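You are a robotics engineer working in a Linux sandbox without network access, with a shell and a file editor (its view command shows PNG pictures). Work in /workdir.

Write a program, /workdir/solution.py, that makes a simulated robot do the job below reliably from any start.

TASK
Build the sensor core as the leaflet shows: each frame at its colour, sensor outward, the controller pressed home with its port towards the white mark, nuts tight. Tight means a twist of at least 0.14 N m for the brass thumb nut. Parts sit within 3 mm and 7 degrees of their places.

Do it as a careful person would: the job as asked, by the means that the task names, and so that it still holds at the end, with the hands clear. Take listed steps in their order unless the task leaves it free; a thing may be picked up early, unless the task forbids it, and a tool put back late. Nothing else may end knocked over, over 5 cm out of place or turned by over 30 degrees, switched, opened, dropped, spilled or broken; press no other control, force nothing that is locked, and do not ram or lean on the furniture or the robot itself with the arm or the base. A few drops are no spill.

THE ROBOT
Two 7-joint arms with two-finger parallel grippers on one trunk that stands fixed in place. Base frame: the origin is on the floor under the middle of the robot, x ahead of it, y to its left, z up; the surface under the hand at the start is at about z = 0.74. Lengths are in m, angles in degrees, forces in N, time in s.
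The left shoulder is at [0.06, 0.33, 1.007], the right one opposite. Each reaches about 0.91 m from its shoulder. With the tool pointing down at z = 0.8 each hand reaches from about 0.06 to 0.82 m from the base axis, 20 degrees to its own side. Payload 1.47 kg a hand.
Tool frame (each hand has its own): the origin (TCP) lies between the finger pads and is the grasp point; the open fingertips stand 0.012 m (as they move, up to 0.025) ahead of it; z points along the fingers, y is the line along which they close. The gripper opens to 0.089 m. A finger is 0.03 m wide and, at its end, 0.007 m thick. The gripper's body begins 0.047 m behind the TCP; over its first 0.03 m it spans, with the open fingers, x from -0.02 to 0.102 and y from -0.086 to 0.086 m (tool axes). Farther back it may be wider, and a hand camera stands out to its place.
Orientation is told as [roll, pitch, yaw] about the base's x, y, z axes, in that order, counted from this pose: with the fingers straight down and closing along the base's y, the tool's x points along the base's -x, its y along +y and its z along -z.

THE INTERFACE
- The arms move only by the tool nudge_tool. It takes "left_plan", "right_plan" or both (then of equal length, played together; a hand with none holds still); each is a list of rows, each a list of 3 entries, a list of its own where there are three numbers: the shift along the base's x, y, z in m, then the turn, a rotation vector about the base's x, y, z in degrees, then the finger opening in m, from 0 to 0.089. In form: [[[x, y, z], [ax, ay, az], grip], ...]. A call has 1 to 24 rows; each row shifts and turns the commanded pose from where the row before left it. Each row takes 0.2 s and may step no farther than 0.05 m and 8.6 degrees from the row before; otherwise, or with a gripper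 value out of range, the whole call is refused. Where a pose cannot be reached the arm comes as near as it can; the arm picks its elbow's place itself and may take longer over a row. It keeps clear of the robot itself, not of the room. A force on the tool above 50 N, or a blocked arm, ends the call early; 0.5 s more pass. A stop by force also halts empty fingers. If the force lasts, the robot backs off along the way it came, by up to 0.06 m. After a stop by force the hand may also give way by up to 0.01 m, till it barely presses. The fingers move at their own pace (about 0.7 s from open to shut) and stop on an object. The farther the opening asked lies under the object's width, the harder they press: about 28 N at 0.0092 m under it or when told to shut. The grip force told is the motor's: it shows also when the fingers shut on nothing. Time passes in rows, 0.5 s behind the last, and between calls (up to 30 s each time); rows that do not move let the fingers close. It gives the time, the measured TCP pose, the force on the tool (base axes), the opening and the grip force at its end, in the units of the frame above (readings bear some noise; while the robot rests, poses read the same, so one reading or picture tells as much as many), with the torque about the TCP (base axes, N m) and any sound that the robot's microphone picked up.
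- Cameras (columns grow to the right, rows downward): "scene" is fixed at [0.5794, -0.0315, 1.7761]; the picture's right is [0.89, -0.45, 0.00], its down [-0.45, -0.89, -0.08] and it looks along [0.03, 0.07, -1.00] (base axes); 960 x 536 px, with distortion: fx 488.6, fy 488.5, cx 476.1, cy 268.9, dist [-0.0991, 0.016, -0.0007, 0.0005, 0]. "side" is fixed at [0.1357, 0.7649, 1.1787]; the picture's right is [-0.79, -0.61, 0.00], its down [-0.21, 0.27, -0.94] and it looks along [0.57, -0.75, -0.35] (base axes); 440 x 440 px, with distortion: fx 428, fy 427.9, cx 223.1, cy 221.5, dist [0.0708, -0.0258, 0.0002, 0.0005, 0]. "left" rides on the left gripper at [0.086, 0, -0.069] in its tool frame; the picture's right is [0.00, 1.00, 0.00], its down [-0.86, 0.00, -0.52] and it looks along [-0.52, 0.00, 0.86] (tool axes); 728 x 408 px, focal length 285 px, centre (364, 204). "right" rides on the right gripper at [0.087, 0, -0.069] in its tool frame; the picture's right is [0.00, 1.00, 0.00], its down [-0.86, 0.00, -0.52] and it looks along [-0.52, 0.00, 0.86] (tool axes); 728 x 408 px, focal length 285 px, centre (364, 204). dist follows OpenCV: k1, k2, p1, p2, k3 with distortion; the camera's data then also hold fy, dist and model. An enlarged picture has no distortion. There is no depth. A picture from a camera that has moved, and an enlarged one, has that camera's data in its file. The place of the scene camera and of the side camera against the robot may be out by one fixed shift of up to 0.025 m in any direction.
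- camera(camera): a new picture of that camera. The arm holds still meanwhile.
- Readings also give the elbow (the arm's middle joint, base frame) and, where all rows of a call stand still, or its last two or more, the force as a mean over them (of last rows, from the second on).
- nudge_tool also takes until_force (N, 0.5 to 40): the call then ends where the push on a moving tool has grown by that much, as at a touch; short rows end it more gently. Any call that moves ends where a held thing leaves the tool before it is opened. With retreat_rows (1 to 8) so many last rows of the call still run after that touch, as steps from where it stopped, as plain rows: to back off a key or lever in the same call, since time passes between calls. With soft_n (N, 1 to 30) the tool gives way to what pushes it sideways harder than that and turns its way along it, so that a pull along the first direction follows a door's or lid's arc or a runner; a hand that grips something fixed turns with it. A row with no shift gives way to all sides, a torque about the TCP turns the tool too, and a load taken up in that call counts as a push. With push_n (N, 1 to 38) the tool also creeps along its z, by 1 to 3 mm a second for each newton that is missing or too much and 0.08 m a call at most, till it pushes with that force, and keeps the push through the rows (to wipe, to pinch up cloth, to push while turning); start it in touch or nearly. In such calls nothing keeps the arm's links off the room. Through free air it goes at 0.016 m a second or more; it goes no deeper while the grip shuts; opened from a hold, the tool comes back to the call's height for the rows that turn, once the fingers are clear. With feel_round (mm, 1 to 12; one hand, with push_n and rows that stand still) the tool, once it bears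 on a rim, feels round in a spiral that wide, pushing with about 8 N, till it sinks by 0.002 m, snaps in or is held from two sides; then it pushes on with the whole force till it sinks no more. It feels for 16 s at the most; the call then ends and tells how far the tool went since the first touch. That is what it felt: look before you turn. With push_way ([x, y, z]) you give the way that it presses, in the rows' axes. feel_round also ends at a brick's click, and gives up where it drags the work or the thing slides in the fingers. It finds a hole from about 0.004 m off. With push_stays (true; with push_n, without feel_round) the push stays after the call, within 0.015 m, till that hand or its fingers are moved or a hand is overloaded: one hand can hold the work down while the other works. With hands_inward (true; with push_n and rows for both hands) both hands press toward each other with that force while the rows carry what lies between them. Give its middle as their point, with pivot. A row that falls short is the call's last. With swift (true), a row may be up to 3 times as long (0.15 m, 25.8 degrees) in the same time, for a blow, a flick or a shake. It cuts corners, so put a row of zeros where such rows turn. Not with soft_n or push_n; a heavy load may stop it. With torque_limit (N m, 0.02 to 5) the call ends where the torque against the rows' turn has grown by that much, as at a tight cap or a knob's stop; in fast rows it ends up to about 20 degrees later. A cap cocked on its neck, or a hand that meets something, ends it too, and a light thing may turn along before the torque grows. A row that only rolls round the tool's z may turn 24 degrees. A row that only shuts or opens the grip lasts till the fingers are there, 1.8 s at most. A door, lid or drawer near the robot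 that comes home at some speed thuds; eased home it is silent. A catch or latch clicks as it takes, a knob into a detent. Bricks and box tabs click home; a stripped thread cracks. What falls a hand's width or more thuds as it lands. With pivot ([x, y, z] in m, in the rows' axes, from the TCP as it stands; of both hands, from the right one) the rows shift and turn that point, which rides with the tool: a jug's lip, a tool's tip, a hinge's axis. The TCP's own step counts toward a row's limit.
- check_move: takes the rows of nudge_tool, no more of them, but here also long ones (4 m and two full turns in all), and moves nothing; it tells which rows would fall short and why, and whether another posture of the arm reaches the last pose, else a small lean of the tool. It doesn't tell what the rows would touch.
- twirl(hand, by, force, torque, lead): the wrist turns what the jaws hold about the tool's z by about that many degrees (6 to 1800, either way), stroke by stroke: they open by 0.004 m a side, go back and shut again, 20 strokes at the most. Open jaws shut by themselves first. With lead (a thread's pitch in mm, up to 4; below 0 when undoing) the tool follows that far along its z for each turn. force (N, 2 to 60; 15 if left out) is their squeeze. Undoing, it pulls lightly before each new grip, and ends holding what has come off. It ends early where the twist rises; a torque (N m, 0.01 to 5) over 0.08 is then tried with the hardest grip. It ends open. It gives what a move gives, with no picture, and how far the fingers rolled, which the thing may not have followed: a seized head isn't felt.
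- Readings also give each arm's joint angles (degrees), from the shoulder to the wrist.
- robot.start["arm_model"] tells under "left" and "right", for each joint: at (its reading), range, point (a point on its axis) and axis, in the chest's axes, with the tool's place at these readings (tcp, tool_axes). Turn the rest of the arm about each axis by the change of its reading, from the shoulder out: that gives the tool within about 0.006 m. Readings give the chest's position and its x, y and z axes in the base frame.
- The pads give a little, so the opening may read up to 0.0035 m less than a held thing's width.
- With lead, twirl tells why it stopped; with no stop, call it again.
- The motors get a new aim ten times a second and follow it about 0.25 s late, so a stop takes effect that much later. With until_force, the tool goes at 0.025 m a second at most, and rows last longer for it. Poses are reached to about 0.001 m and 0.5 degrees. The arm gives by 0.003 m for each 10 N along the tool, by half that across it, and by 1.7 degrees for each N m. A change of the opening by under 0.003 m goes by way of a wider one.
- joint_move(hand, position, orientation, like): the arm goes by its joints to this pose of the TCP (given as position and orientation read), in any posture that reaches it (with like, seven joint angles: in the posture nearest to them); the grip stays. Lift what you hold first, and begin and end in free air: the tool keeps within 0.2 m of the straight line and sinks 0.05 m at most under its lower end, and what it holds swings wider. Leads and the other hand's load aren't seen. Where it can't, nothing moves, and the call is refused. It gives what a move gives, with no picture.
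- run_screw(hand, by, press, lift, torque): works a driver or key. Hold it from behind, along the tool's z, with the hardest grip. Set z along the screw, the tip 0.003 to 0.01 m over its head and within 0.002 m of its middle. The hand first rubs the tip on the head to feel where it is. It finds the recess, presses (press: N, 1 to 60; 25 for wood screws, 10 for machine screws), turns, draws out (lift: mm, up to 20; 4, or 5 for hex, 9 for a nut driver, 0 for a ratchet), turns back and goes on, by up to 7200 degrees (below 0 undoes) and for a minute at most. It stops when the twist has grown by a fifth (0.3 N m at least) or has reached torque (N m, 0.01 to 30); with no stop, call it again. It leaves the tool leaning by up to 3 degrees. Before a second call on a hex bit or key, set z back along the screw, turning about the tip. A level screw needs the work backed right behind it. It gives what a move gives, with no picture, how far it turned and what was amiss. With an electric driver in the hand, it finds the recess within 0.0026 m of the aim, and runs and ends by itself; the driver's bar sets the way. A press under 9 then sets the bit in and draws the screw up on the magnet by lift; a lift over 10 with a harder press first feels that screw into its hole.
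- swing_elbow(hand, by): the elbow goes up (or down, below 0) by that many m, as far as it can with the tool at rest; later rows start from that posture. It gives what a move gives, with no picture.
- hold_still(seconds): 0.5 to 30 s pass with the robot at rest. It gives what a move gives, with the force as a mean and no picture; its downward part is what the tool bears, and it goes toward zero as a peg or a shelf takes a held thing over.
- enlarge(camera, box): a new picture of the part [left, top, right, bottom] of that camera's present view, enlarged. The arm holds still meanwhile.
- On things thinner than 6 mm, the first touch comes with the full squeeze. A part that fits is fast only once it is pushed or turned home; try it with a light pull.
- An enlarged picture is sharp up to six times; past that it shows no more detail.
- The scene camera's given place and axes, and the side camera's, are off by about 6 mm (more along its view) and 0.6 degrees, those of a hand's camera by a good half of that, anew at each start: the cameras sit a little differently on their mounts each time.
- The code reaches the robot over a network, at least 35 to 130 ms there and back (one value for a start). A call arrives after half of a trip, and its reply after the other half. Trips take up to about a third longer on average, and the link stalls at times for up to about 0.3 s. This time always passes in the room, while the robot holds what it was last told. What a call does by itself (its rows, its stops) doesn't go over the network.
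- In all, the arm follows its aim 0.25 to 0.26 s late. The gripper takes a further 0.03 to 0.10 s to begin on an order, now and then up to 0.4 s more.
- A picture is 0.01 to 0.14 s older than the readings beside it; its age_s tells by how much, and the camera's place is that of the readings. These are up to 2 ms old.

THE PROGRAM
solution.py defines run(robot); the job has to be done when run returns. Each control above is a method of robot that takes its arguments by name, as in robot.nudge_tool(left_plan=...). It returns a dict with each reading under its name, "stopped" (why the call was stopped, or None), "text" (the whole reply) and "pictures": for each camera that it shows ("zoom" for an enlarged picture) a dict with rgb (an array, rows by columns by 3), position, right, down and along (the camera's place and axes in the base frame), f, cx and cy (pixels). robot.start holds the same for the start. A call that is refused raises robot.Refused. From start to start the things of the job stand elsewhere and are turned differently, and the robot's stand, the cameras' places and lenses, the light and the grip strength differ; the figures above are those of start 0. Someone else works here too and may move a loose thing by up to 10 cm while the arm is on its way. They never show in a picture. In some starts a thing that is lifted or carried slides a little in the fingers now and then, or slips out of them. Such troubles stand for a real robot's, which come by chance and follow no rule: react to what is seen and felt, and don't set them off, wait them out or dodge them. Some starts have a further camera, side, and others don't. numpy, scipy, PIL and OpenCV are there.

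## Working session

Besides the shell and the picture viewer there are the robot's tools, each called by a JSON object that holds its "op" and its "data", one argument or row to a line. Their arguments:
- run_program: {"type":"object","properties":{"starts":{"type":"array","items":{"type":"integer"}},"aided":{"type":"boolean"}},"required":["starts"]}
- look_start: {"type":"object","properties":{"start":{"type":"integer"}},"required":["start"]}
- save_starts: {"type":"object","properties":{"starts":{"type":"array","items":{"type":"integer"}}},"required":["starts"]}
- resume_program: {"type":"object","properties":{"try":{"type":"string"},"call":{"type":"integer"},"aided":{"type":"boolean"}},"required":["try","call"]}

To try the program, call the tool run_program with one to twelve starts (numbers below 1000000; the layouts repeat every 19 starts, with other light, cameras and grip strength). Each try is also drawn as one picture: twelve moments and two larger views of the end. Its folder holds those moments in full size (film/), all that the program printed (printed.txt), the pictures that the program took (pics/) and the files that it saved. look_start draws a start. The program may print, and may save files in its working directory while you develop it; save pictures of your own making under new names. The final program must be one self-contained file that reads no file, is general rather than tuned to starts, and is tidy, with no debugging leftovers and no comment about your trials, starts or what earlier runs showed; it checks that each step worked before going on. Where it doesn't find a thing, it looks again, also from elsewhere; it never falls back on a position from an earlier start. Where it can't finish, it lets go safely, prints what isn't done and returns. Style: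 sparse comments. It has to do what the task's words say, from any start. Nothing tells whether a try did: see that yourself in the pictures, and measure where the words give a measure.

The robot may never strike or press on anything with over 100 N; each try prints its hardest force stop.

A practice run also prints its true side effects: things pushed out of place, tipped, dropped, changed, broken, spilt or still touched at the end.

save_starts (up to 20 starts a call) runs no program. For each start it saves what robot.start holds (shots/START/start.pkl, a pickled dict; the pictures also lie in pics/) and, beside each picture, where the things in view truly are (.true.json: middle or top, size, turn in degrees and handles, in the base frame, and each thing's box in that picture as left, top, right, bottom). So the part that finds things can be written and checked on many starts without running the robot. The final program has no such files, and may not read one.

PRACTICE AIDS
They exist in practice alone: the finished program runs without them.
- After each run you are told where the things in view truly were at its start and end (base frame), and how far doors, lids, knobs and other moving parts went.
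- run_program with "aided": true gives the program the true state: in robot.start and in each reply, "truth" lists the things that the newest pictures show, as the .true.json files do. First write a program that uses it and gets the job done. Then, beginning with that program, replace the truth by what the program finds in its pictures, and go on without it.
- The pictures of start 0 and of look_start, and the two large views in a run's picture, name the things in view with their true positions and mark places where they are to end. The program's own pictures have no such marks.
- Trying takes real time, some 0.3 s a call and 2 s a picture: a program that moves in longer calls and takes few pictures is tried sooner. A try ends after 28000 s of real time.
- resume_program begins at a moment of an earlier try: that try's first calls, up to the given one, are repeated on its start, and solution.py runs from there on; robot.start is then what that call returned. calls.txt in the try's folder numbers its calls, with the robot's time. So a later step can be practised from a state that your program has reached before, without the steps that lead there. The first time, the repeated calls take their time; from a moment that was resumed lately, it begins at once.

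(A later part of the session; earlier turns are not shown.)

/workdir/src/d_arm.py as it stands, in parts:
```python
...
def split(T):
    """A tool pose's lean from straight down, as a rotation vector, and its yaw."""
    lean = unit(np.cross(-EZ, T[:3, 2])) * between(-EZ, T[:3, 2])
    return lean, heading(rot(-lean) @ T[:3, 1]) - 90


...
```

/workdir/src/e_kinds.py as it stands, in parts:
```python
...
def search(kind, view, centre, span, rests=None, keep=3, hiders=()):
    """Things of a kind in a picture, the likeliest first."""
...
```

View /workdir/v/a.png

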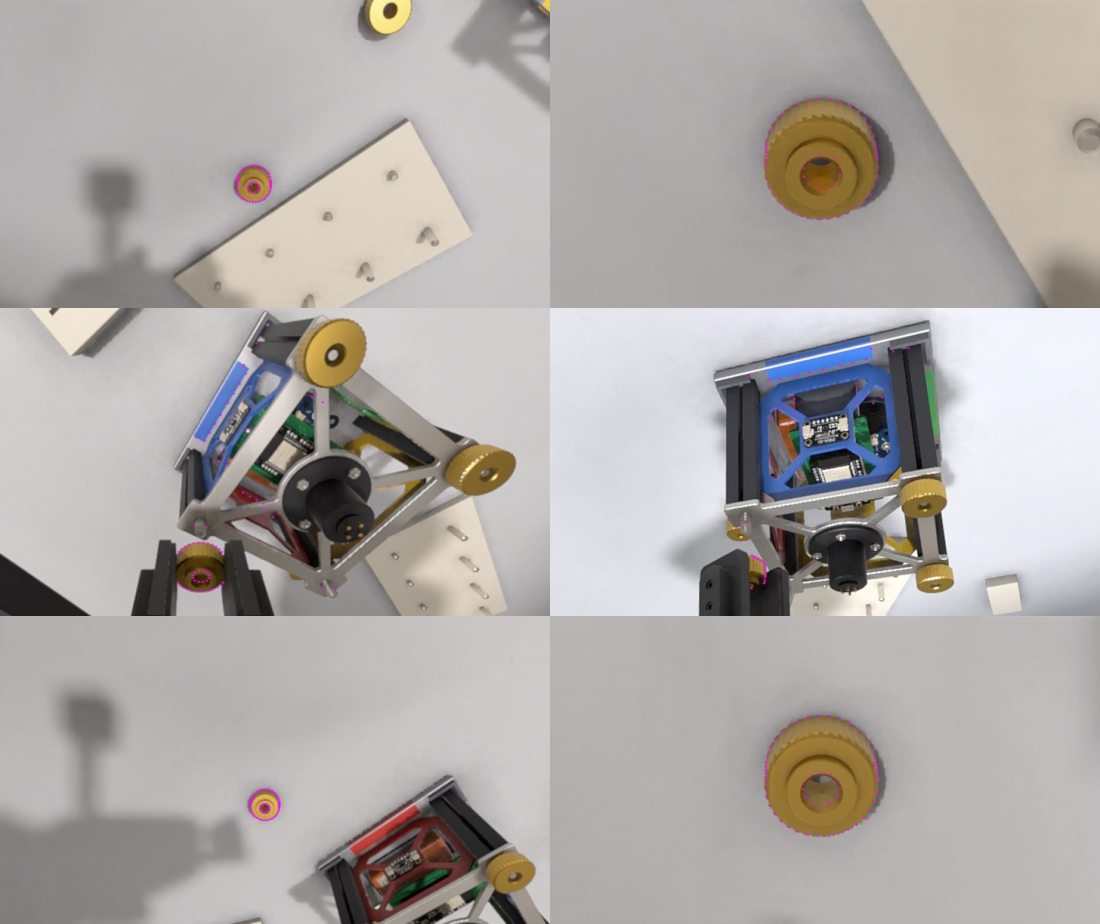

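```bash
cd /workdir && f(){ echo "== $1"; awk -v a=$2 -v b=$3 '$1>=a && $1<=b' runs/018_start$1/log.txt | grep -v -E "snap k|at grasp|feel|slide| off " | cut -c1-175; }; f 0 625 680; f 1 670 720; f 0 1735 1800; f 8 1780 1830
```

```text
== 0
628 #408 located <post (660.9,-198.3,748.0|-0.0 t0.1) s0.88> from [<post (661.0,-198.4,748.0|0.0) s0.84>] was <post (660.9,-198.8,748.0|-0.6) s0.60>
628 #408 grasp right 15 0 w17.8 (661.0,-198.3,833.0|-0.0 t180.0)
633 #412 before pick 0.882 [0.13 0.13 0.00]
640 #417 gripped 18.1 [0.20 0.70 -0.20]
642 #418 lifted 18.1 [-1.3 -0.40 0.50]
644 #420 SOUND heard: thud [stopped text time chest position chest axes heard stopped (right hand) pictures]
644 #420 SOUND stopped (right hand): the held thing left the tool; the commanded pose is now the measured one [stopped text time chest position chest axes heard stopped (right
646 #420 short [-0.17 -0.52 -6.4] [0.20 0.01 0.19] [42.6 47.1 0.70 50.5 -0.80 82.7 -49.5] 130 0.627 stopped (right hand): the held thing left the tool; the commanded pose is n
646 #420 TROUBLE the post slipped out of the fingers
662 #430 located <post (598.4,57.9,748.3|76.3 t0.6) s0.57> from [<post (597.7,58.0,748.0|76.1) s0.64> <post (506.0,45.3,748.0|83.2) s0.43>] was <post (554.8,129.1,868.4|92.7 t
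662 #430 grasp left 9 0 w17.8 (598.0,58.0,833.3|-13.7 t180.0)
667 #434 before pick 0.306 [0.76 0.58 0.00]
675 #439 gripped 18.6 [-0.70 -0.20 0.00]
677 #440 lifted 18.6 [-0.10 -0.10 -0.70]
== 1
672 #495 located <post (440.1,-309.6,748.2|-7.8) s0.91> from [<post (440.1,-309.6,748.0|-7.8) s0.87>] was <post (439.9,-309.6,748.0|-7.6) s0.60>
672 #495 grasp right 3 0 w17.8 (440.1,-309.5,833.2|82.2 t180.0)
676 #499 before pick 0.93 [-0.13 -0.17 0.00]
683 #503 gripped 17.9 [0.40 0.60 0.00]
684 #504 lifted 17.9 [-0.40 -0.10 -0.10]
686 #506 SOUND heard: thud [stopped text time chest position chest axes heard stopped (right hand) pictures]
686 #506 SOUND stopped (right hand): the held thing left the tool; the commanded pose is now the measured one [stopped text time chest position chest axes heard stopped (right
688 #506 short [-0.26 -0.58 -5.4] [-0.16 0.12 -0.25] [21.6 11.0 1.7 105.8 -0.40 63.1 -31.5] 148 0.486 stopped (right hand): the held thing left the tool; the commanded pose is
688 #506 TROUBLE the post slipped out of the fingers
694 #510 posture [27.7 5.0 -0.03 86.3 -3.5 86.6 -120.3] [19.3 5.3 9.1 86.0 -4.5 86.9 -119.6]
699 #515 located <post (507.5,-219.8,741.5|68.8 t0.3) s0.75> from [<post (506.2,-216.7,748.0|71.5) s0.79>] was <post (542.1,-123.6,867.4|-35.1 t0.2) s0.91>
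699 #515 grasp right 3 0 w17.8 (507.4,-219.5,826.5|68.8 t180.0)
703 #519 before pick 0.867 [0.53 0.10 -0.00]
709 #523 gripped 18 [0.20 0.70 -0.60]
711 #524 lifted 18 [-0.10 0.70 -1.1]
== 0
1745 #1160 gripped 21.8 [0.50 0.00 0.00]
1747 #1161 lifted 21.8 [-0.60 -0.90 -1.3]
1747 #1162 SOUND stopped in row 6 (right hand): the held thing left the tool; the commanded pose is now the measured one [stopped text time chest position chest axes stopped i
1749 #1162 stop right stopped in row 6 (right hand): the held thing left the tool; the commanded pose is now the measured one [0.30 -0.50 0.60]
1754 #1164 TROUBLE the nut slipped out of the fingers
1773 #1173 located <nut (447.6,92.7,747.6|97.9 t91.6) s0.40> from [<nut (447.7,91.7,750.9|98.3 t90.0) s0.41> <nut (451.9,55.8,750.9|94.8 t90.0) s0.34> <nut (456.4,55.6,745.9|9
1785 #1181 located <nut (469.3,-78.6,740.6|0.4 t0.7) s0.92> from [<nut (469.4,-78.8,740.0|1.6) s0.89> <nut (469.4,-78.8,740.0|-0.2) s0.89> <nut (465.9,-77.2,748.0|1.3) s0.86>]
1785 #1181 grasp right 7 0 w22 (469.2,-78.6,769.6|150.4 t180.0)
1792 #1185 before pick 0.809 [0.07 -0.00 0.00]
== 8
1781 #1152 before pick 0.801 [-0.02 -0.02 0.00]
1791 #1156 gripped 21.4 [0.20 -0.90 0.00]
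1792 #1157 lifted 21.4 [0.70 1.4 -0.90]
1792 #1158 SOUND stopped in row 6 (right hand): the held thing left the tool; the commanded pose is now the measured one [stopped text time chest position chest axes stopped i
1795 #1158 stop right stopped in row 6 (right hand): the held thing left the tool; the commanded pose is now the measured one [0.30 0.30 0.50]
1795 #1159 SOUND stopped (right hand): the held thing left the tool; the commanded pose is now the measured one [stopped text time chest position chest axes stopped (right han
1796 #1159 posture [42.2 11.9 -0.01 111.8 0.01 56.1 -3.9] [8.8 0.90 -0.50 125.6 -0.30 53.6 148.7]
1796 #1159 short [-66.7 282.5 -20.3] [0.10 -0.11 -173.7] [8.8 0.90 -0.50 125.6 -0.30 53.6 148.7] 176 0.459 stopped (right hand): the held thing left the tool; the commanded po
1796 #1159 TROUBLE the nut slipped out of the fingers
1809 #1165 posture [10.3 3.2 -0.22 116.7 -2.7 63.2 -36.5] [-3.9 3.6 14.3 116.4 -3.5 63.6 -35.9]
1810 #1167 located <nut (511.2,-266.8,741.1|0.0 t1.9) s0.88> from [<nut (511.0,-267.4,740.0|0.1) s0.87> <nut (509.4,-265.5,748.0|-0.0) s0.87> <nut (515.6,-269.6,745.9|-118.8 t
1810 #1167 grasp right 2 0 w22 (511.0,-266.7,770.1|60.0 t180.0)
1814 #1169 posture [8.0 1.4 -0.01 125.7 -0.00 52.9 -52.0] [-5.4 1.5 13.5 125.5 -0.60 53.2 -51.4]
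1815 #1171 before pick 0.822 [-0.10 0.57 -0.00]
1824 #1175 gripped 21.7 [-0.10 0.10 0.00]
1826 #1176 lifted 21.7 [-0.10 0.50 -0.10]
```

```bash
cd /workdir && grep -n TROUBLE runs/018_start{0,1,4,8,9,14,16}/log.txt | cut -c10-120; grep -c -E "posture" runs/018_*/log.txt | tr '\n' ' '; grep -E "refused|short" runs/018_*/log.txt | grep -v start9 | cut -c10-200
```

```text
start0/log.txt:249:646 #420 TROUBLE the post slipped out of the fingers
start0/log.txt:380:891 #611 TROUBLE the blue frame does not go in
start0/log.txt:430:940 #665 TROUBLE the blue frame does not go in
start0/log.txt:480:989 #720 TROUBLE the blue frame does not go in
start0/log.txt:530:1038 #775 TROUBLE the blue frame does not go in
start0/log.txt:793:1754 #1164 TROUBLE the nut slipped out of the fingers
start1/log.txt:92:223 #158 TROUBLE the battery does not go in
start1/log.txt:334:688 #506 TROUBLE the post slipped out of the fingers
start1/log.txt:415:989 #688 TROUBLE the green frame is nowhere to be seen
start1/log.txt:633:1913 #1016 TROUBLE the nut is not tight
start4/log.txt:504:1220 #752 TROUBLE the fingers did not close on the nut
start8/log.txt:83:180 #132 TROUBLE the battery does not go in
start8/log.txt:133:232 #187 TROUBLE the battery does not go in
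start8/log.txt:267:547 #400 TROUBLE the controller is not in its place
start8/log.txt:469:981 #708 TROUBLE the blue frame keeps shifting in the fingers
start8/log.txt:481:1016 #730 TROUBLE the blue frame keeps shifting in the fingers
start8/log.txt:493:1052 #752 TROUBLE the blue frame keeps shifting in the fingers
start8/log.txt:505:1087 #774 TROUBLE the blue frame keeps shifting in the fingers
start8/log.txt:516:1123 #796 TROUBLE the blue frame keeps shifting in the fingers
start8/log.txt:528:1159 #818 TROUBLE the blue frame keeps shifting in the fingers
start8/log.txt:539:1194 #840 TROUBLE the blue frame keeps shifting in the fingers
start8/log.txt:766:1796 #1159 TROUBLE the nut slipped out of the fingers
start9/log.txt:91:215 #149 TROUBLE the battery does not go in
start9/log.txt:141:266 #205 TROUBLE the battery does not go in
start9/log.txt:639:1669 #965 TROUBLE the nut is not tight
start9/log.txt:653:1701 #987 TROUBLE the nut slipped out of the fingers
start9/log.txt:661:1748 #999 TROUBLE the nut is no longer where it was
start9/log.txt:677:1803 #1031 TROUBLE the base is no longer where it was
start9/log.txt:682:1821 #1040 TROUBLE the right hand did not get there
start9/log.txt:688:1827 #1045 TROUBLE the right hand did not get there
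start9/log.txt:692:1831 #1049 TROUBLE the right hand did not get there
start9/log.txt:698:1837 #1054 TROUBLE the right hand did not get there
start14/log.txt:326:723 #500 TROUBLE the blue frame is no longer where it was
start16/log.txt:364:988 #652 TROUBLE the red frame is nowhere to be seen
start16/log.txt:411:1110 #733 TROUBLE the yellow frame cannot be laid down
start16/log.txt:413:1115 #735 TROUBLE the yellow frame cannot be laid down
start16/log.txt:415:1116 #736 TROUBLE the yellow frame cannot be laid down
start16/log.txt:417:1118 #737 TROUBLE the yellow frame cannot be laid down
start16/log.txt:419:1122 #740 TROUBLE the yellow frame cannot be laid down
start16/log.txt:421:1126 #743 TROUBLE the yellow frame cannot be laid down
start16/log.txt:423:1130 #746 TROUBLE the yellow frame cannot be laid down
start16/log.txt:425:1133 #749 TROUBLE the yellow frame cannot be laid down
start16/log.txt:427:1136 #750 TROUBLE the yellow frame cannot be laid down
runs/018_start0/log.txt:3 runs/018_start1/log.txt:3 runs/018_start12/log.txt:5 runs/018_start14/log.txt:2 runs/018_start15/log.txt:1 runs/018_start16/log.txt:1 runs/018_start2/log.txt:8 runs/018_start4/log.txt:4 runs/018_start6/log.txt:0 runs/018_start7/log.txt:2 runs/018_start8/log.txt:10 runs/018_start9/log.txt:6 start0/log.txt:646 #420 short [-0.17 -0.52 -6.4] [0.20 0.01 0.19] [42.6 47.1 0.70 50.5 -0.80 82.7 -49.5] 130 0.627 stopped (right hand): the held thing left the tool; the commanded pose is no
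start1/log.txt:688 #506 short [-0.26 -0.58 -5.4] [-0.16 0.12 -0.25] [21.6 11.0 1.7 105.8 -0.40 63.1 -31.5] 148 0.486 stopped (right hand): the held thing left the tool; the commanded pose is 
start12/log.txt:2002 #881 short [-0.79 0.91 -27.1] [-0.08 0.06 25.0] [23.0 16.5 0.60 104.1 -0.40 59.5 -28.8] 176 0.486 stopped (left hand): the held thing left the tool; the commanded pose is
start8/log.txt:1796 #1159 short [-66.7 282.5 -20.3] [0.10 -0.11 -173.7] [8.8 0.90 -0.50 125.6 -0.30 53.6 148.7] 176 0.459 stopped (right hand): the held thing left the tool; the commanded pos
```

```bash
cd /workdir && f(){ echo "== $1"; awk -v a=$2 -v b=$3 '$1>=a && $1<=b' runs/018_start$1/log.txt | grep -v -E "at grasp|lifted|located" | cut -c1-140 | awk '!/feel/ || (++n%4==1)'; }; f 1 150 260; f 8 100 290; f 9 140 220
```

```text
== 1
155 #94 gripped 28 [0.10 0.70 -0.60]
177 #104 core 0.69 (530.0,-60.1,740.0|-34.1) [-0.04 -0.30 -0.00]
177 #104 in hand 0.69 [1.0 -0.09 3.3] [-0.07 -0.54 0.06]
177 #104   snap k010_held
187 #111 core 0.7 (529.9,-60.0,740.0|-34.1) [-0.09 0.18 -0.00]
187 #111 in hand 0.73 [0.06 -0.03 -0.18] [0.14 0.76 0.22]
187 #111   snap k011_held
190 #113   feel -2.2 [0.04 0.68] [0.19 -0.03 -0.12] [0.00 0.00 0.00]
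193 #117   feel 2.4 [-0.36 -0.12] [0.19 -0.03 -0.12] [-1.00 -1.2 0.70]
196 #121   feel 2.6 [-0.06 -0.05] [0.08 -0.19 -0.12] [-1.2 -0.30 4.0]
198 #125   feel 2.5 [-0.27 -0.43] [0.05 -0.05 -0.02] [0.00 -0.30 3.8]
202 #129   feel 2.6 [0.04 -0.05] [0.08 -0.19 -0.12] [-0.90 -1.7 3.2]
204 #133   feel 2.6 [-0.11 0.12] [0.13 -0.11 -0.02] [-0.50 -0.50 3.8]
208 #137   feel 2.6 [-0.06 -0.25] [0.08 -0.19 -0.12] [-0.70 -1.5 4.3]
210 #141   feel 2.6 [-0.12 -0.30] [-0.01 -0.14 -0.02] [0.70 0.10 3.5]
213 #145   feel 2.7 [0.21 -0.10] [0.16 -0.25 -0.22] [-1.8 -1.3 3.5]
216 #149   feel 2.6 [0.03 -0.14] [0.05 -0.05 -0.12] [-0.60 -2.2 3.7]
220 #153   feel 2.6 [0.21 0.20] [0.16 -0.25 -0.12] [-1.3 -2.5 4.6]
222 #157   feel 2.8 [0.39 -0.12] [0.02 -0.27 -0.22] [-2.3 -0.70 4.0]
223 #158 TROUBLE the battery does not go in
234 #166 core 0.69 (529.8,-59.9,740.0|-34.1) [-0.10 0.08 -0.00]
234 #166 in hand 0.73 [-0.06 -0.05 0.04] [-0.02 -0.29 0.01]
234 #166   snap k012_held
239 #170   feel 1.4 [-0.13 -0.14] [0.06 -0.19 -0.01] [-0.30 -1.5 0.40]
241 #173   slide -1.1 [-0.08 -0.01] [0.00 -0.27 -0.11] [-1.2 -1.3 1.7]
242 #174   slide -1 [0.07 0.03] [-0.06 -0.35 -0.11] [0.20 -0.60 3.6]
242 #175   slide -0.9 [0.13 0.16] [-0.11 -0.44 -0.01] [-0.80 -1.7 7.5]
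249 #182 core 0.71 (530.0,-59.8,740.0|-34.1) [0.14 0.05 0.00]
249 #182 confirm 0.84 (519.1,-75.3,748.2|-33.8 t1.4)
249 #182   snap k013_confirm
249 #182   off [-0.11 0.43 0.47] 1.36 0.261
249 #182 [real 353 cpu 27] ==== step motor
257 #186   snap k014_wide
== 8
103 #66   snap k007_close
103 #66   off [259.2 -131.8 -8.0] 4.29e-05 -176
103 #66 grasp right 56 20 w27.4 (710.5,-28.4,769.1|-39.3 t170.0)
108 #70 before pick 0.855 [0.02 -0.10 0.00]
108 #70   snap k008_pick
117 #74 gripped 28.1 [0.70 0.00 0.20]
138 #84 core 0.62 (444.7,84.5,740.0|136.8) [-0.02 0.20 0.00]
138 #84 in hand 0.72 [0.13 0.17 -1.3] [-0.03 -0.05 0.33]
138 #84   snap k009_held
142 #87   feel -2.4 [-0.24 -0.11] [-0.16 0.08 0.27] [0.00 0.00 0.00]
145 #91   feel 1.7 [-0.04 -0.01] [-0.16 0.08 0.27] [1.4 1.3 3.7]
148 #95   feel 1.7 [0.10 -0.25] [-0.09 0.15 0.27] [2.3 2.3 2.3]
152 #99   feel 1.7 [-0.25 0.44] [-0.16 -0.06 -0.14] [0.90 0.30 3.6]
155 #103   feel 1.6 [-0.16 0.30] [-0.08 -0.27 -0.18] [-0.70 3.0 2.7]
158 #107   feel 1.8 [-0.04 -0.15] [-0.16 -0.06 -0.04] [2.4 3.2 1.6]
162 #111   feel 1.9 [0.01 -0.20] [-0.09 -0.13 -0.16] [0.30 2.8 4.7]
165 #115   feel 1.9 [0.12 -0.13] [0.19 -0.12 -0.10] [-0.70 -2.1 5.1]
168 #119   feel 1.9 [0.05 -0.20] [0.12 -0.05 -0.18] [1.1 0.30 2.9]
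172 #123   feel 1.9 [0.12 -0.13] [0.19 -0.12 -0.10] [-0.80 -1.3 5.2]
176 #127   feel 1.9 [0.22 -0.29] [0.13 -0.33 -0.01] [-3.7 -2.4 6.1]
179 #131   feel 1.8 [0.75 0.24] [-0.16 -0.06 -0.14] [1.00 1.8 3.5]
180 #132 TROUBLE the battery does not go in
191 #140 core 0.63 (444.8,84.5,740.0|136.8) [0.06 0.09 0.00]
191 #140 in hand 0.74 [0.06 -0.04 0.25] [-0.25 -0.14 -0.06]
191 #140   snap k010_held
197 #145   feel 0.2 [0.12 0.10] [-0.04 0.15 -0.06] [0.90 0.20 1.1]
200 #149   feel 1.9 [0.02 0.00] [-0.04 0.15 -0.06] [-0.80 -1.1 4.6]
204 #153   feel 1.9 [0.02 0.00] [-0.04 0.15 -0.06] [-0.30 0.00 6.1]
207 #157   feel 1.9 [0.02 0.10] [-0.04 0.15 -0.06] [-1.1 -1.6 5.7]
210 #161   feel 1.9 [0.13 0.05] [-0.12 0.36 -0.03] [1.3 0.30 3.9]
214 #165   feel 1.9 [0.06 -0.03] [0.03 0.23 -0.06] [2.0 0.10 3.2]
217 #169   feel 1.9 [0.12 0.00] [-0.04 0.15 -0.06] [-2.0 -0.60 6.9]
220 #173   feel 2 [-0.39 0.44] [0.09 0.30 0.04] [1.2 -0.40 4.1]
224 #177   feel 1.8 [0.26 -0.11] [-0.25 0.07 -0.25] [-1.5 0.30 4.5]
227 #181   feel 1.9 [0.22 -0.06] [-0.12 0.36 -0.13] [1.7 1.00 4.1]
230 #185   feel 1.9 [0.21 -0.11] [-0.04 0.15 -0.16] [0.10 1.00 3.8]
232 #187 TROUBLE the battery does not go in
247 #192 stop right stopped in row 11 (right hand): the force on the tool changed by as much as was asked; the commanded pose now lies on th
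247 #192 laid [-0.00 0.00 -0.00] [0.17 0.07 -0.27] [0.20 0.30 0.10]
258 #199   snap k011_wide
262 #202   snap k012_close
262 #202   off [-97.1 -299.3 -7.4] 6.81e-05 -23.2
262 #202 grasp right 7 0 w27.4 (360.7,-200.9,770.8|113.6 t180.0)
267 #206 before pick 0.918 [0.15 0.18 -0.00]
267 #206   snap k013_pick
277 #211 gripped 28.3 [-0.20 0.60 0.60]
== 9
142 #83   snap k008_close
142 #83   off [222.5 133.6 -8.2] 1.85e-05 -57.1
142 #83 grasp left 43 10 w27.4 (764.2,166.2,769.7|-40.5 t170.0)
148 #87 before pick 0.891 [0.01 0.60 -0.00]
148 #87   snap k009_pick
158 #93 gripped 27.8 [-0.10 0.10 0.20]
177 #103 core 0.76 (539.3,48.8,740.0|16.5) [0.37 0.34 -0.00]
177 #103 in hand 0.75 [0.02 -0.24 -0.35] [-0.30 -0.27 -0.52]
177 #103   snap k010_held
179 #104   feel -2.5 [0.60 0.59] [0.05 0.15 -0.37] [0.00 0.00 0.00]
183 #108   feel 1.5 [0.32 0.06] [0.05 0.15 0.13] [-1.00 1.4 2.2]
186 #112   feel 2 [-0.13 0.05] [0.08 0.05 0.13] [-0.20 0.50 4.2]
189 #116   feel 2.2 [-0.23 0.02] [0.13 -0.14 0.13] [-0.90 1.3 4.3]
192 #120   feel 2.2 [-0.19 0.05] [0.06 -0.26 0.22] [-2.5 2.2 5.6]
195 #124   feel 2.1 [-0.23 0.02] [0.13 -0.14 0.13] [0.00 1.00 2.7]
198 #128   feel 2.2 [-0.17 0.08] [0.20 -0.02 0.15] [1.1 0.00 5.1]
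202 #132   feel 2.2 [-0.13 0.12] [0.13 -0.14 0.13] [-0.20 1.1 4.8]
205 #136   feel 2.1 [-0.13 0.15] [0.08 0.05 0.13] [1.1 -0.20 3.7]
208 #140   feel 2.2 [-0.08 0.13] [0.10 -0.04 0.13] [-0.80 0.20 2.7]
211 #144   feel 2.2 [-0.23 0.12] [0.13 -0.14 0.13] [-1.1 -1.2 4.6]
214 #148   feel 2.2 [-0.49 -0.05] [0.06 -0.26 0.22] [-2.1 2.1 4.8]
215 #149 TROUBLE the battery does not go in
```

```bash
cd /workdir && cat > st.py <<'EOF'
import sys,re,glob,collections
run=sys.argv[1]
R=collections.defaultdict(list)
for d in sorted(glob.glob(f'runs/{run}_start*'),key=lambda d:int(d.split('start')[1])):
    s=d.split('start')[1];step=None;last=None;conf=False
    for l in open(d+'/log.txt'):
        if '==== step' in l: step=l.split('step ')[1].strip();step='frame' if 'frame' in step and 'top' not in step else step;last=None
        m=re.search(r'(slide|nut|plug) (-?[\d.]+) \[.*\] \[.*\] \[\S+ \S+ (\S+)\]',l)
        if m: last=(float(m[2]),m[3])
        if ' confirm ' in l: conf=l.split()[3]
        m=re.search(r' off \[(\S+) (\S+) (\S+)\] (\S+) (\S+)',l)
        if m and conf: R[step].append((s,last,conf,[float(x) for x in m.groups()]));conf=False
import numpy as np
for k,v in R.items():
    o=np.array([x[3] for x in v]);print(k,'n',len(v),'off mean',o.mean(0).round(2),'sd',o.std(0).round(2),'max',np.abs(o).max(0).round(1),'score min',min(x[2] for x in v))
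    print('    ',' '.join(f"{x[0]}:{x[1][0] if x[1] else None}/{x[3][2]:.1f}" for x in v))
EOF
python3 st.py 018
```

```text
battery n 12 off mean [0.1  0.07 0.29 0.91 0.05] sd [0.35 0.34 0.35 0.47 0.23] max [0.9 0.7 1.2 2.  0.6] score min 0.71
     0:-0.7/0.1 1:-0.9/0.5 2:-0.5/0.2 4:0.0/0.4 6:-1.1/1.2 7:-0.8/-0.0 8:-0.4/0.5 9:-0.1/-0.3 12:-0.1/0.0 14:0.1/0.2 15:-0.4/0.4 16:-0.1/0.1
motor n 12 off mean [-0.19 -0.08  0.02  0.41 -0.02] sd [0.36 0.36 0.22 0.41 0.48] max [0.8 1.  0.5 1.6 1. ] score min 0.56
     0:0.0/-0.1 1:-1.1/-0.1 2:4.3/0.0 4:0.3/-0.1 6:-0.8/0.2 7:-1.1/0.1 8:-0.0/0.1 9:1.6/-0.3 12:-1.1/0.5 14:1.0/-0.2 15:-0.8/0.3 16:-0.0/-0.2
deck n 12 off mean [ 0.02 -0.02 -0.22  0.31  0.02] sd [0.22 0.22 0.38 0.17 0.18] max [0.3 0.5 1.  0.7 0.4] score min 0.72
     0:0.1/-0.4 1:0.5/-0.2 2:0.5/-0.4 4:0.2/0.1 6:-0.2/0.2 7:0.5/-0.5 8:-0.5/0.6 9:0.5/-0.4 12:0.3/-0.1 14:0.6/-1.0 15:-0.0/-0.1 16:0.6/-0.3
controller n 27 off mean [ 0.09 -0.18  0.14  1.93 -0.08] sd [0.55 0.5  0.99 2.05 0.39] max [1.4 1.5 3.2 9.8 1. ] score min 0.42
     0:5.5/0.5 0:5.5/0.2 1:1.4/3.2 1:1.4/-0.6 2:5.7/0.2 2:5.7/-0.7 4:6.4/-0.4 4:6.4/-0.9 6:6.2/0.0 6:6.2/-0.9 7:6.3/0.1 7:6.3/0.2 8:1.6/1.3 8:1.6/1.2 8:1.6/2.6 8:6.0/0.5 8:6.0/-0.7 9:6.7/-0.3 9:6.7/-0.8 12:6.1/0.2 12:6.1/-0.9 14:5.7/0.4 14:5.7/-0.2 15:6.1/0.4 15:6.1/-0.5 16:5.5/0.5 16:5.5/-0.7
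post n 48 off mean [ 0.12  0.09  0.06  0.36 -0.04] sd [0.31 0.38 0.33 0.21 0.32] max [0.8 0.9 0.8 1.  1. ] score min 0.56
     0:-0.4/-0.4 0:-0.6/-0.1 0:-1.3/0.4 0:-0.6/-0.4 1:-1.0/-0.2 1:-0.9/0.3 1:-1.6/-0.0 1:-0.2/0.0 2:-0.4/-0.0 2:-1.1/-0.5 2:-0.3/-0.0 2:-0.4/-0.2 4:-1.3/-0.1 4:-1.0/0.1 4:-0.4/0.3 4:-0.8/0.2 6:-0.6/0.1 6:-0.2/0.2 6:-0.3/0.1 6:-0.5/0.3 7:-0.9/-0.1 7:-1.0/-0.0 7:-0.7/0.1 7:-1.1/-0.0 8:-0.3/0.0 8:-0.9/0.6 8:-0.5/0.4 8:0.1/0.4 9:-0.9/0.2 9:-0.5/0.1 9:-1.2/0.0 9:-1.0/0.1 12:-0.5/0.4 12:-1.0/0.6 12:-0.6/0.6 12:-1.0/0.5 14:-1.1/-0.5 14:0.2/-0.4 14:-0.0/-0.8 14:-0.2/-0.6 15:-1.3/0.3 15:-0.7/0.5 15:-1.3/0.7 15:-1.3/0.6 16:-0.0/-0.1 16:-0.6/-0.3 16:-0.3/-0.2 16:-0.8/0.1
frame n 48 off mean [ 0.22 -0.24  0.82  0.55 -0.05] sd [0.37 0.56 0.4  0.3  0.39] max [1.1 1.3 1.6 1.5 1.2] score min 0.56
     0:-2.0/1.6 0:-0.3/0.3 0:-1.2/1.0 0:0.1/0.2 1:-0.1/0.5 1:-0.6/0.9 1:-0.5/0.5 1:0.5/0.5 2:-1.5/1.3 2:-0.9/1.3 2:-1.0/0.3 2:-1.5/1.4 4:-1.7/0.9 4:-0.3/0.4 4:-0.9/0.8 4:0.4/0.3 6:-0.4/0.4 6:-1.2/0.5 6:-1.2/1.1 6:-1.0/0.8 7:-0.6/0.9 7:-1.6/1.6 7:-1.6/1.5 7:0.2/0.7 7:-0.4/0.8 8:0.4/0.1 8:-0.1/0.4 8:-0.8/0.7 8:-0.3/1.2 9:-0.9/0.2 9:-1.2/1.3 9:0.2/0.5 9:-1.0/1.0 12:-0.7/0.9 12:-0.3/0.8 12:-0.4/0.4 12:-0.7/0.7 14:-0.8/0.9 14:-1.2/1.4 14:-1.3/0.8 14:-0.7/1.4 15:-0.9/1.3 15:-0.7/1.0 15:-0.6/0.7 15:-0.8/0.6 16:-0.7/0.7 16:-0.5/1.3 16:-0.8/0.4
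top frame n 11 off mean [0.08 0.04 0.21 0.17 0.12] sd [0.21 0.39 0.24 0.09 0.16] max [0.6 1.  0.5 0.3 0.4] score min 0.67
     0:-0.6/0.5 1:-0.1/-0.0 2:-0.2/0.4 4:-0.1/-0.1 6:-0.4/0.2 7:-0.4/0.4 8:-0.0/-0.2 9:0.0/0.2 12:-0.6/0.5 14:-0.2/0.0 15:-0.5/0.5
nut n 37 off mean [0.04 0.13 0.53 0.48 0.03] sd [0.34 0.28 0.27 0.28 0.18] max [0.9 0.6 1.1 1.3 0.4] score min 0.61
     0:4.4/0.4 0:4.8/0.4 0:3.8/0.7 0:5.0/0.4 1:4.4/0.8 1:2.2/0.5 1:4.0/0.6 1:4.8/0.5 2:4.5/0.2 2:4.6/0.1 2:2.5/-0.1 4:5.1/0.5 4:5.1/0.3 4:3.8/0.5 4:4.4/0.6 6:4.3/1.1 6:4.9/0.9 6:4.8/0.9 6:4.8/0.6 7:4.7/0.4 7:4.1/0.7 7:4.8/0.5 7:4.7/0.6 8:4.8/0.8 8:4.8/0.7 8:4.9/0.7 8:2.5/0.1 9:3.9/0.5 12:3.6/0.9 14:4.6/0.4 14:2.1/-0.1 14:4.5/0.6 14:4.8/0.0 15:4.6/0.4 15:5.7/0.7 15:2.9/0.6 15:4.1/0.8
```

```bash
cd /workdir && f(){ echo "== $1"; awk -v a=$2 -v b=$3 '$1>=a && $1<=b' runs/018_start$1/log.txt | grep -v -E "at grasp|lifted|located" | cut -c1-140 ; }; f 1 415 470; f 8 490 620
```

```text
== 1
427 #302 core 0.73 (530.5,-58.9,740.0|-34.9) [0.13 -0.00 -0.00]
427 #302 in hand 0.58 [0.15 -0.19 0.58] [-0.38 -0.09 0.05]
427 #302   snap k027_held
432 #306   peck -2.1 [-0.35 -0.04] [0.15 -0.40 0.11] [0.00 0.00 0.00]
433 #307   peck -1.6 [0.07 -0.01] [0.08 0.38 0.16] [0.30 -0.60 0.30]
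434 #308   peck -1.2 [0.27 -0.11] [0.08 0.38 0.16] [0.40 -0.30 2.0]
434 #309   peck -0.3 [0.39 0.03] [0.20 -0.32 0.11] [1.00 -0.90 1.9]
435 #310   peck 0.3 [0.17 -0.26] [0.18 -0.18 0.10] [0.60 0.00 4.1]
435 #310   plug 0.3 [0.17 -0.26] [0.18 -0.18 0.10] [0.60 0.00 4.1] [0.03 -0.03 0.03]
436 #311   plug 0.7 [0.20 -0.25] [0.35 0.07 0.10] [-0.60 0.60 4.6] [-0.03 0.03 0.01]
437 #312   plug 1 [0.41 -0.70] [-0.11 0.27 0.15] [-1.6 1.1 8.1] [-0.01 -0.05 -0.01]
438 #313   plug 1.1 [0.44 -0.66] [-0.20 0.33 0.14] [-2.3 3.3 12.3] [-0.01 0.01 0.00]
438 #314   plug 1.2 [0.54 -0.76] [-0.20 0.33 0.14] [-4.3 3.7 13.3] [0.03 -0.02 0.00]
439 #315   plug 1.4 [0.51 -0.69] [0.25 0.26 0.18] [-5.1 4.9 15.5] [0.07 -0.03 -0.08]
445 #322 core 0.75 (530.4,-59.4,740.0|-34.9) [-0.06 -0.50 -0.00]
445 #322 confirm 0.64 (530.8,-59.7,787.2|-34.9 t0.6)
445 #322   snap k028_confirm
445 #322   off [0.24 -0.08 3.2] 0.345 -0.00813
452 #327   press [-0.47 -0.46 7.2] [0.00 0.00 0.00]
453 #328   press [-0.37 -0.26 3.4] [-1.00 0.10 -0.10]
454 #329   press [-0.24 -0.59 2.5] [-0.40 0.60 2.2]
455 #330   press [-0.27 -0.56 2.3] [-3.4 2.3 6.3]
456 #331   press [-0.30 -0.61 2.1] [-3.3 2.7 10.5]
457 #332   press [-0.47 -1.2 1.0] [-5.2 3.2 11.7]
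457 #333 SOUND heard: snap [stopped text time chest position chest axes heard pictures]
458 #333   press [-0.13 -0.56 -0.86] [-3.5 2.3 13.9]
459 #334   press [-0.13 -0.66 -1.2] [-6.3 5.3 20.0]
460 #335   press [-0.19 -0.72 -1.4] [-7.0 4.2 21.3]
461 #336   press [0.06 -0.60 -2.1] [-7.5 5.7 25.2]
466 #343 core 0.78 (530.2,-59.1,740.0|-34.9) [-0.23 0.30 -0.00]
466 #343 confirm 0.67 (530.3,-59.2,783.4|-34.9 t2.8)
466 #343   snap k029_confirm
466 #343   off [-0.23 0.28 -0.59] 2.62 -0.0133
466 #343 [real 633 cpu 38] ==== step post
== 8
492 #354 core 0.8 (442.3,85.0,740.0|136.2) [0.23 -0.05 -0.00]
492 #354 in hand 0.7 [-0.12 -0.21 -0.01] [-0.15 -0.25 0.13]
492 #354   snap k029_held
496 #356   peck -2.1 [0.58 -0.60] [0.25 0.03 0.12] [0.00 0.00 0.00]
496 #357   peck -1.1 [0.58 -0.40] [0.25 0.03 0.12] [-0.40 -0.60 -1.00]
497 #358   peck -0.4 [0.08 0.50] [0.25 0.03 0.12] [-0.30 -1.4 -1.3]
498 #359   peck -0 [0.08 0.50] [0.25 0.03 0.12] [0.10 0.00 0.80]
499 #360   peck 0.6 [-0.02 -0.13] [0.11 0.02 0.02] [0.70 0.70 2.2]
500 #361   peck 0.7 [-0.02 -0.20] [0.25 0.03 0.12] [1.7 0.00 -0.90]
501 #362   peck 0.7 [-0.01 -0.16] [0.17 0.24 0.02] [2.3 1.3 1.3]
502 #363   peck 0.8 [0.01 -0.16] [0.17 0.10 0.12] [-0.20 0.60 2.6]
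502 #363   plug 0.8 [0.01 -0.16] [0.17 0.10 0.12] [-0.20 0.60 2.6] [0.02 -0.02 0.00]
502 #364   plug 1.2 [0.32 -0.54] [0.32 0.10 0.12] [-1.00 1.1 6.8] [-0.01 -0.01 0.00]
503 #365   plug 1.2 [0.75 -0.72] [0.10 0.16 -0.28] [-1.7 2.4 8.9] [-0.07 -0.03 0.02]
504 #366   plug 1.3 [1.0 -1.2] [0.38 0.32 -0.18] [-0.20 0.70 9.6] [-0.10 -0.09 0.02]
505 #367   plug 1.5 [1.1 -1.4] [0.17 0.10 -0.08] [-3.1 2.0 14.8] [-0.12 -0.10 -0.01]
506 #368   plug 1.6 [1.6 -1.7] [0.38 0.32 -0.08] [-2.3 1.00 16.8] [-0.19 -0.10 -0.01]
513 #375 core 0.8 (442.2,84.9,740.0|136.2) [-0.10 -0.18 0.00]
513 #375 confirm 0.42 (444.2,82.6,786.1|136.5 t3.9)
513 #375   snap k030_confirm
513 #375   off [1.2 -1.2 1.3] 4.06 -0.423
520 #380   press [0.04 -0.83 7.3] [0.00 0.00 0.00]
521 #381   press [0.57 -0.55 4.7] [-1.1 0.30 1.4]
522 #382   press [1.2 -1.3 4.5] [0.20 1.4 5.1]
524 #383   press [1.7 -1.7 3.9] [-2.8 1.9 11.9]
525 #384   press [2.6 -2.5 3.7] [-3.8 2.1 18.1]
526 #385   press [3.2 -3.1 3.5] [-3.8 4.0 22.2]
527 #386   press [3.9 -3.5 3.4] [-5.1 4.6 26.9]
533 #393 core 0.72 (442.4,84.9,740.0|136.2) [0.26 0.07 -0.00]
533 #393 confirm 0.47 (443.5,83.5,786.0|136.1 t5.9)
533 #393   snap k031_confirm
533 #393   off [0.10 -0.22 1.2] 6.07 -0.874
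547 #400 core 0.79 (442.0,84.8,740.0|136.2) [-0.41 -0.12 -0.00]
547 #400 confirm 0.69 (444.7,81.8,787.5|135.9 t9.7)
547 #400   snap k032_confirm
547 #400   off [1.4 -1.5 2.6] 9.82 -1.04
547 #400 TROUBLE the controller is not in its place
552 #403   snap k033_wide
556 #406   snap k034_close
556 #406   off [1.7 -1.4 2.7] 9.54 -1.14
556 #406 grasp right 27 10 w29.1 (441.2,85.3,816.9|135.8 t170.0)
567 #412 before pick 0.747 [-0.01 0.28 0.00]
567 #412   snap k035_pick
575 #416 gripped 29.1 [0.00 0.30 0.20]
591 #426 core 0.67 (442.1,85.4,740.0|136.2) [0.07 0.58 0.00]
591 #426 in hand 0.59 [0.57 0.32 -0.77] [0.25 -0.14 -0.02]
591 #426   snap k036_held
595 #428   peck -1.8 [0.15 -0.42] [0.16 0.07 0.12] [0.00 0.00 0.00]
596 #429   peck -1.5 [0.15 -0.34] [0.02 0.07 0.12] [1.2 1.8 0.90]
597 #430   peck -1.5 [0.15 -0.44] [0.02 0.07 0.12] [1.5 1.2 0.10]
598 #431   peck -0.5 [-0.01 0.02] [0.09 0.14 0.12] [1.6 0.00 0.40]
598 #432   peck -0.2 [-0.15 0.28] [0.16 0.07 0.12] [0.70 0.00 1.6]
599 #433   peck 0.4 [-0.25 0.38] [0.16 0.07 0.12] [-0.60 -0.70 2.4]
600 #434   peck 0.4 [-0.35 0.26] [0.02 0.07 0.12] [0.80 2.0 -0.20]
601 #435   peck 0.4 [-0.25 0.28] [0.16 0.07 0.12] [-0.10 -0.40 1.8]
602 #436   peck 0.5 [-0.19 0.32] [0.09 -0.00 0.02] [-2.4 -0.10 3.3]
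602 #436   plug 0.5 [-0.19 0.32] [0.09 -0.00 0.02] [-2.4 -0.10 3.3] [0.02 0.03 -0.01]
602 #437   plug 0.7 [-0.25 0.26] [0.02 0.07 0.12] [-0.60 -0.30 4.8] [0.00 0.03 0.01]
603 #438   plug 1.4 [-0.15 0.36] [0.02 0.07 0.02] [-1.7 -1.3 7.2] [-0.01 -0.01 0.06]
604 #439   plug 2.1 [-0.35 0.26] [0.02 0.07 0.02] [-2.6 -2.3 9.0] [-0.05 0.01 0.00]
605 #440   plug 3.2 [0.05 0.56] [0.02 0.07 0.02] [-4.2 -3.2 12.8] [-0.07 0.09 -0.01]
605 #441 SOUND heard: snap [stopped text time chest position chest axes heard pictures]
606 #441   plug 5.7 [0.45 0.66] [0.02 0.07 0.02] [-3.2 -3.0 11.3] [-0.05 0.07 -0.03]
607 #442   plug 5.8 [0.46 0.77] [-0.19 0.28 0.11] [0.50 -2.3 12.6] [-0.04 0.06 0.06]
608 #443   plug 5.8 [0.45 0.74] [-0.33 0.28 0.01] [-1.7 -1.2 13.3] [-0.01 0.06 0.04]
608 #444   plug 6 [0.55 0.72] [0.09 0.28 -0.09] [-3.3 -3.9 18.8] [-0.05 0.17 0.01]
615 #451 core 0.7 (442.1,85.2,740.0|136.3) [-0.01 -0.15 0.00]
615 #451 confirm 0.74 (441.6,85.3,785.2|135.8 t0.5)
615 #451   snap k037_confirm
615 #451   off [-0.29 0.34 0.50] 0.454 0.181
```

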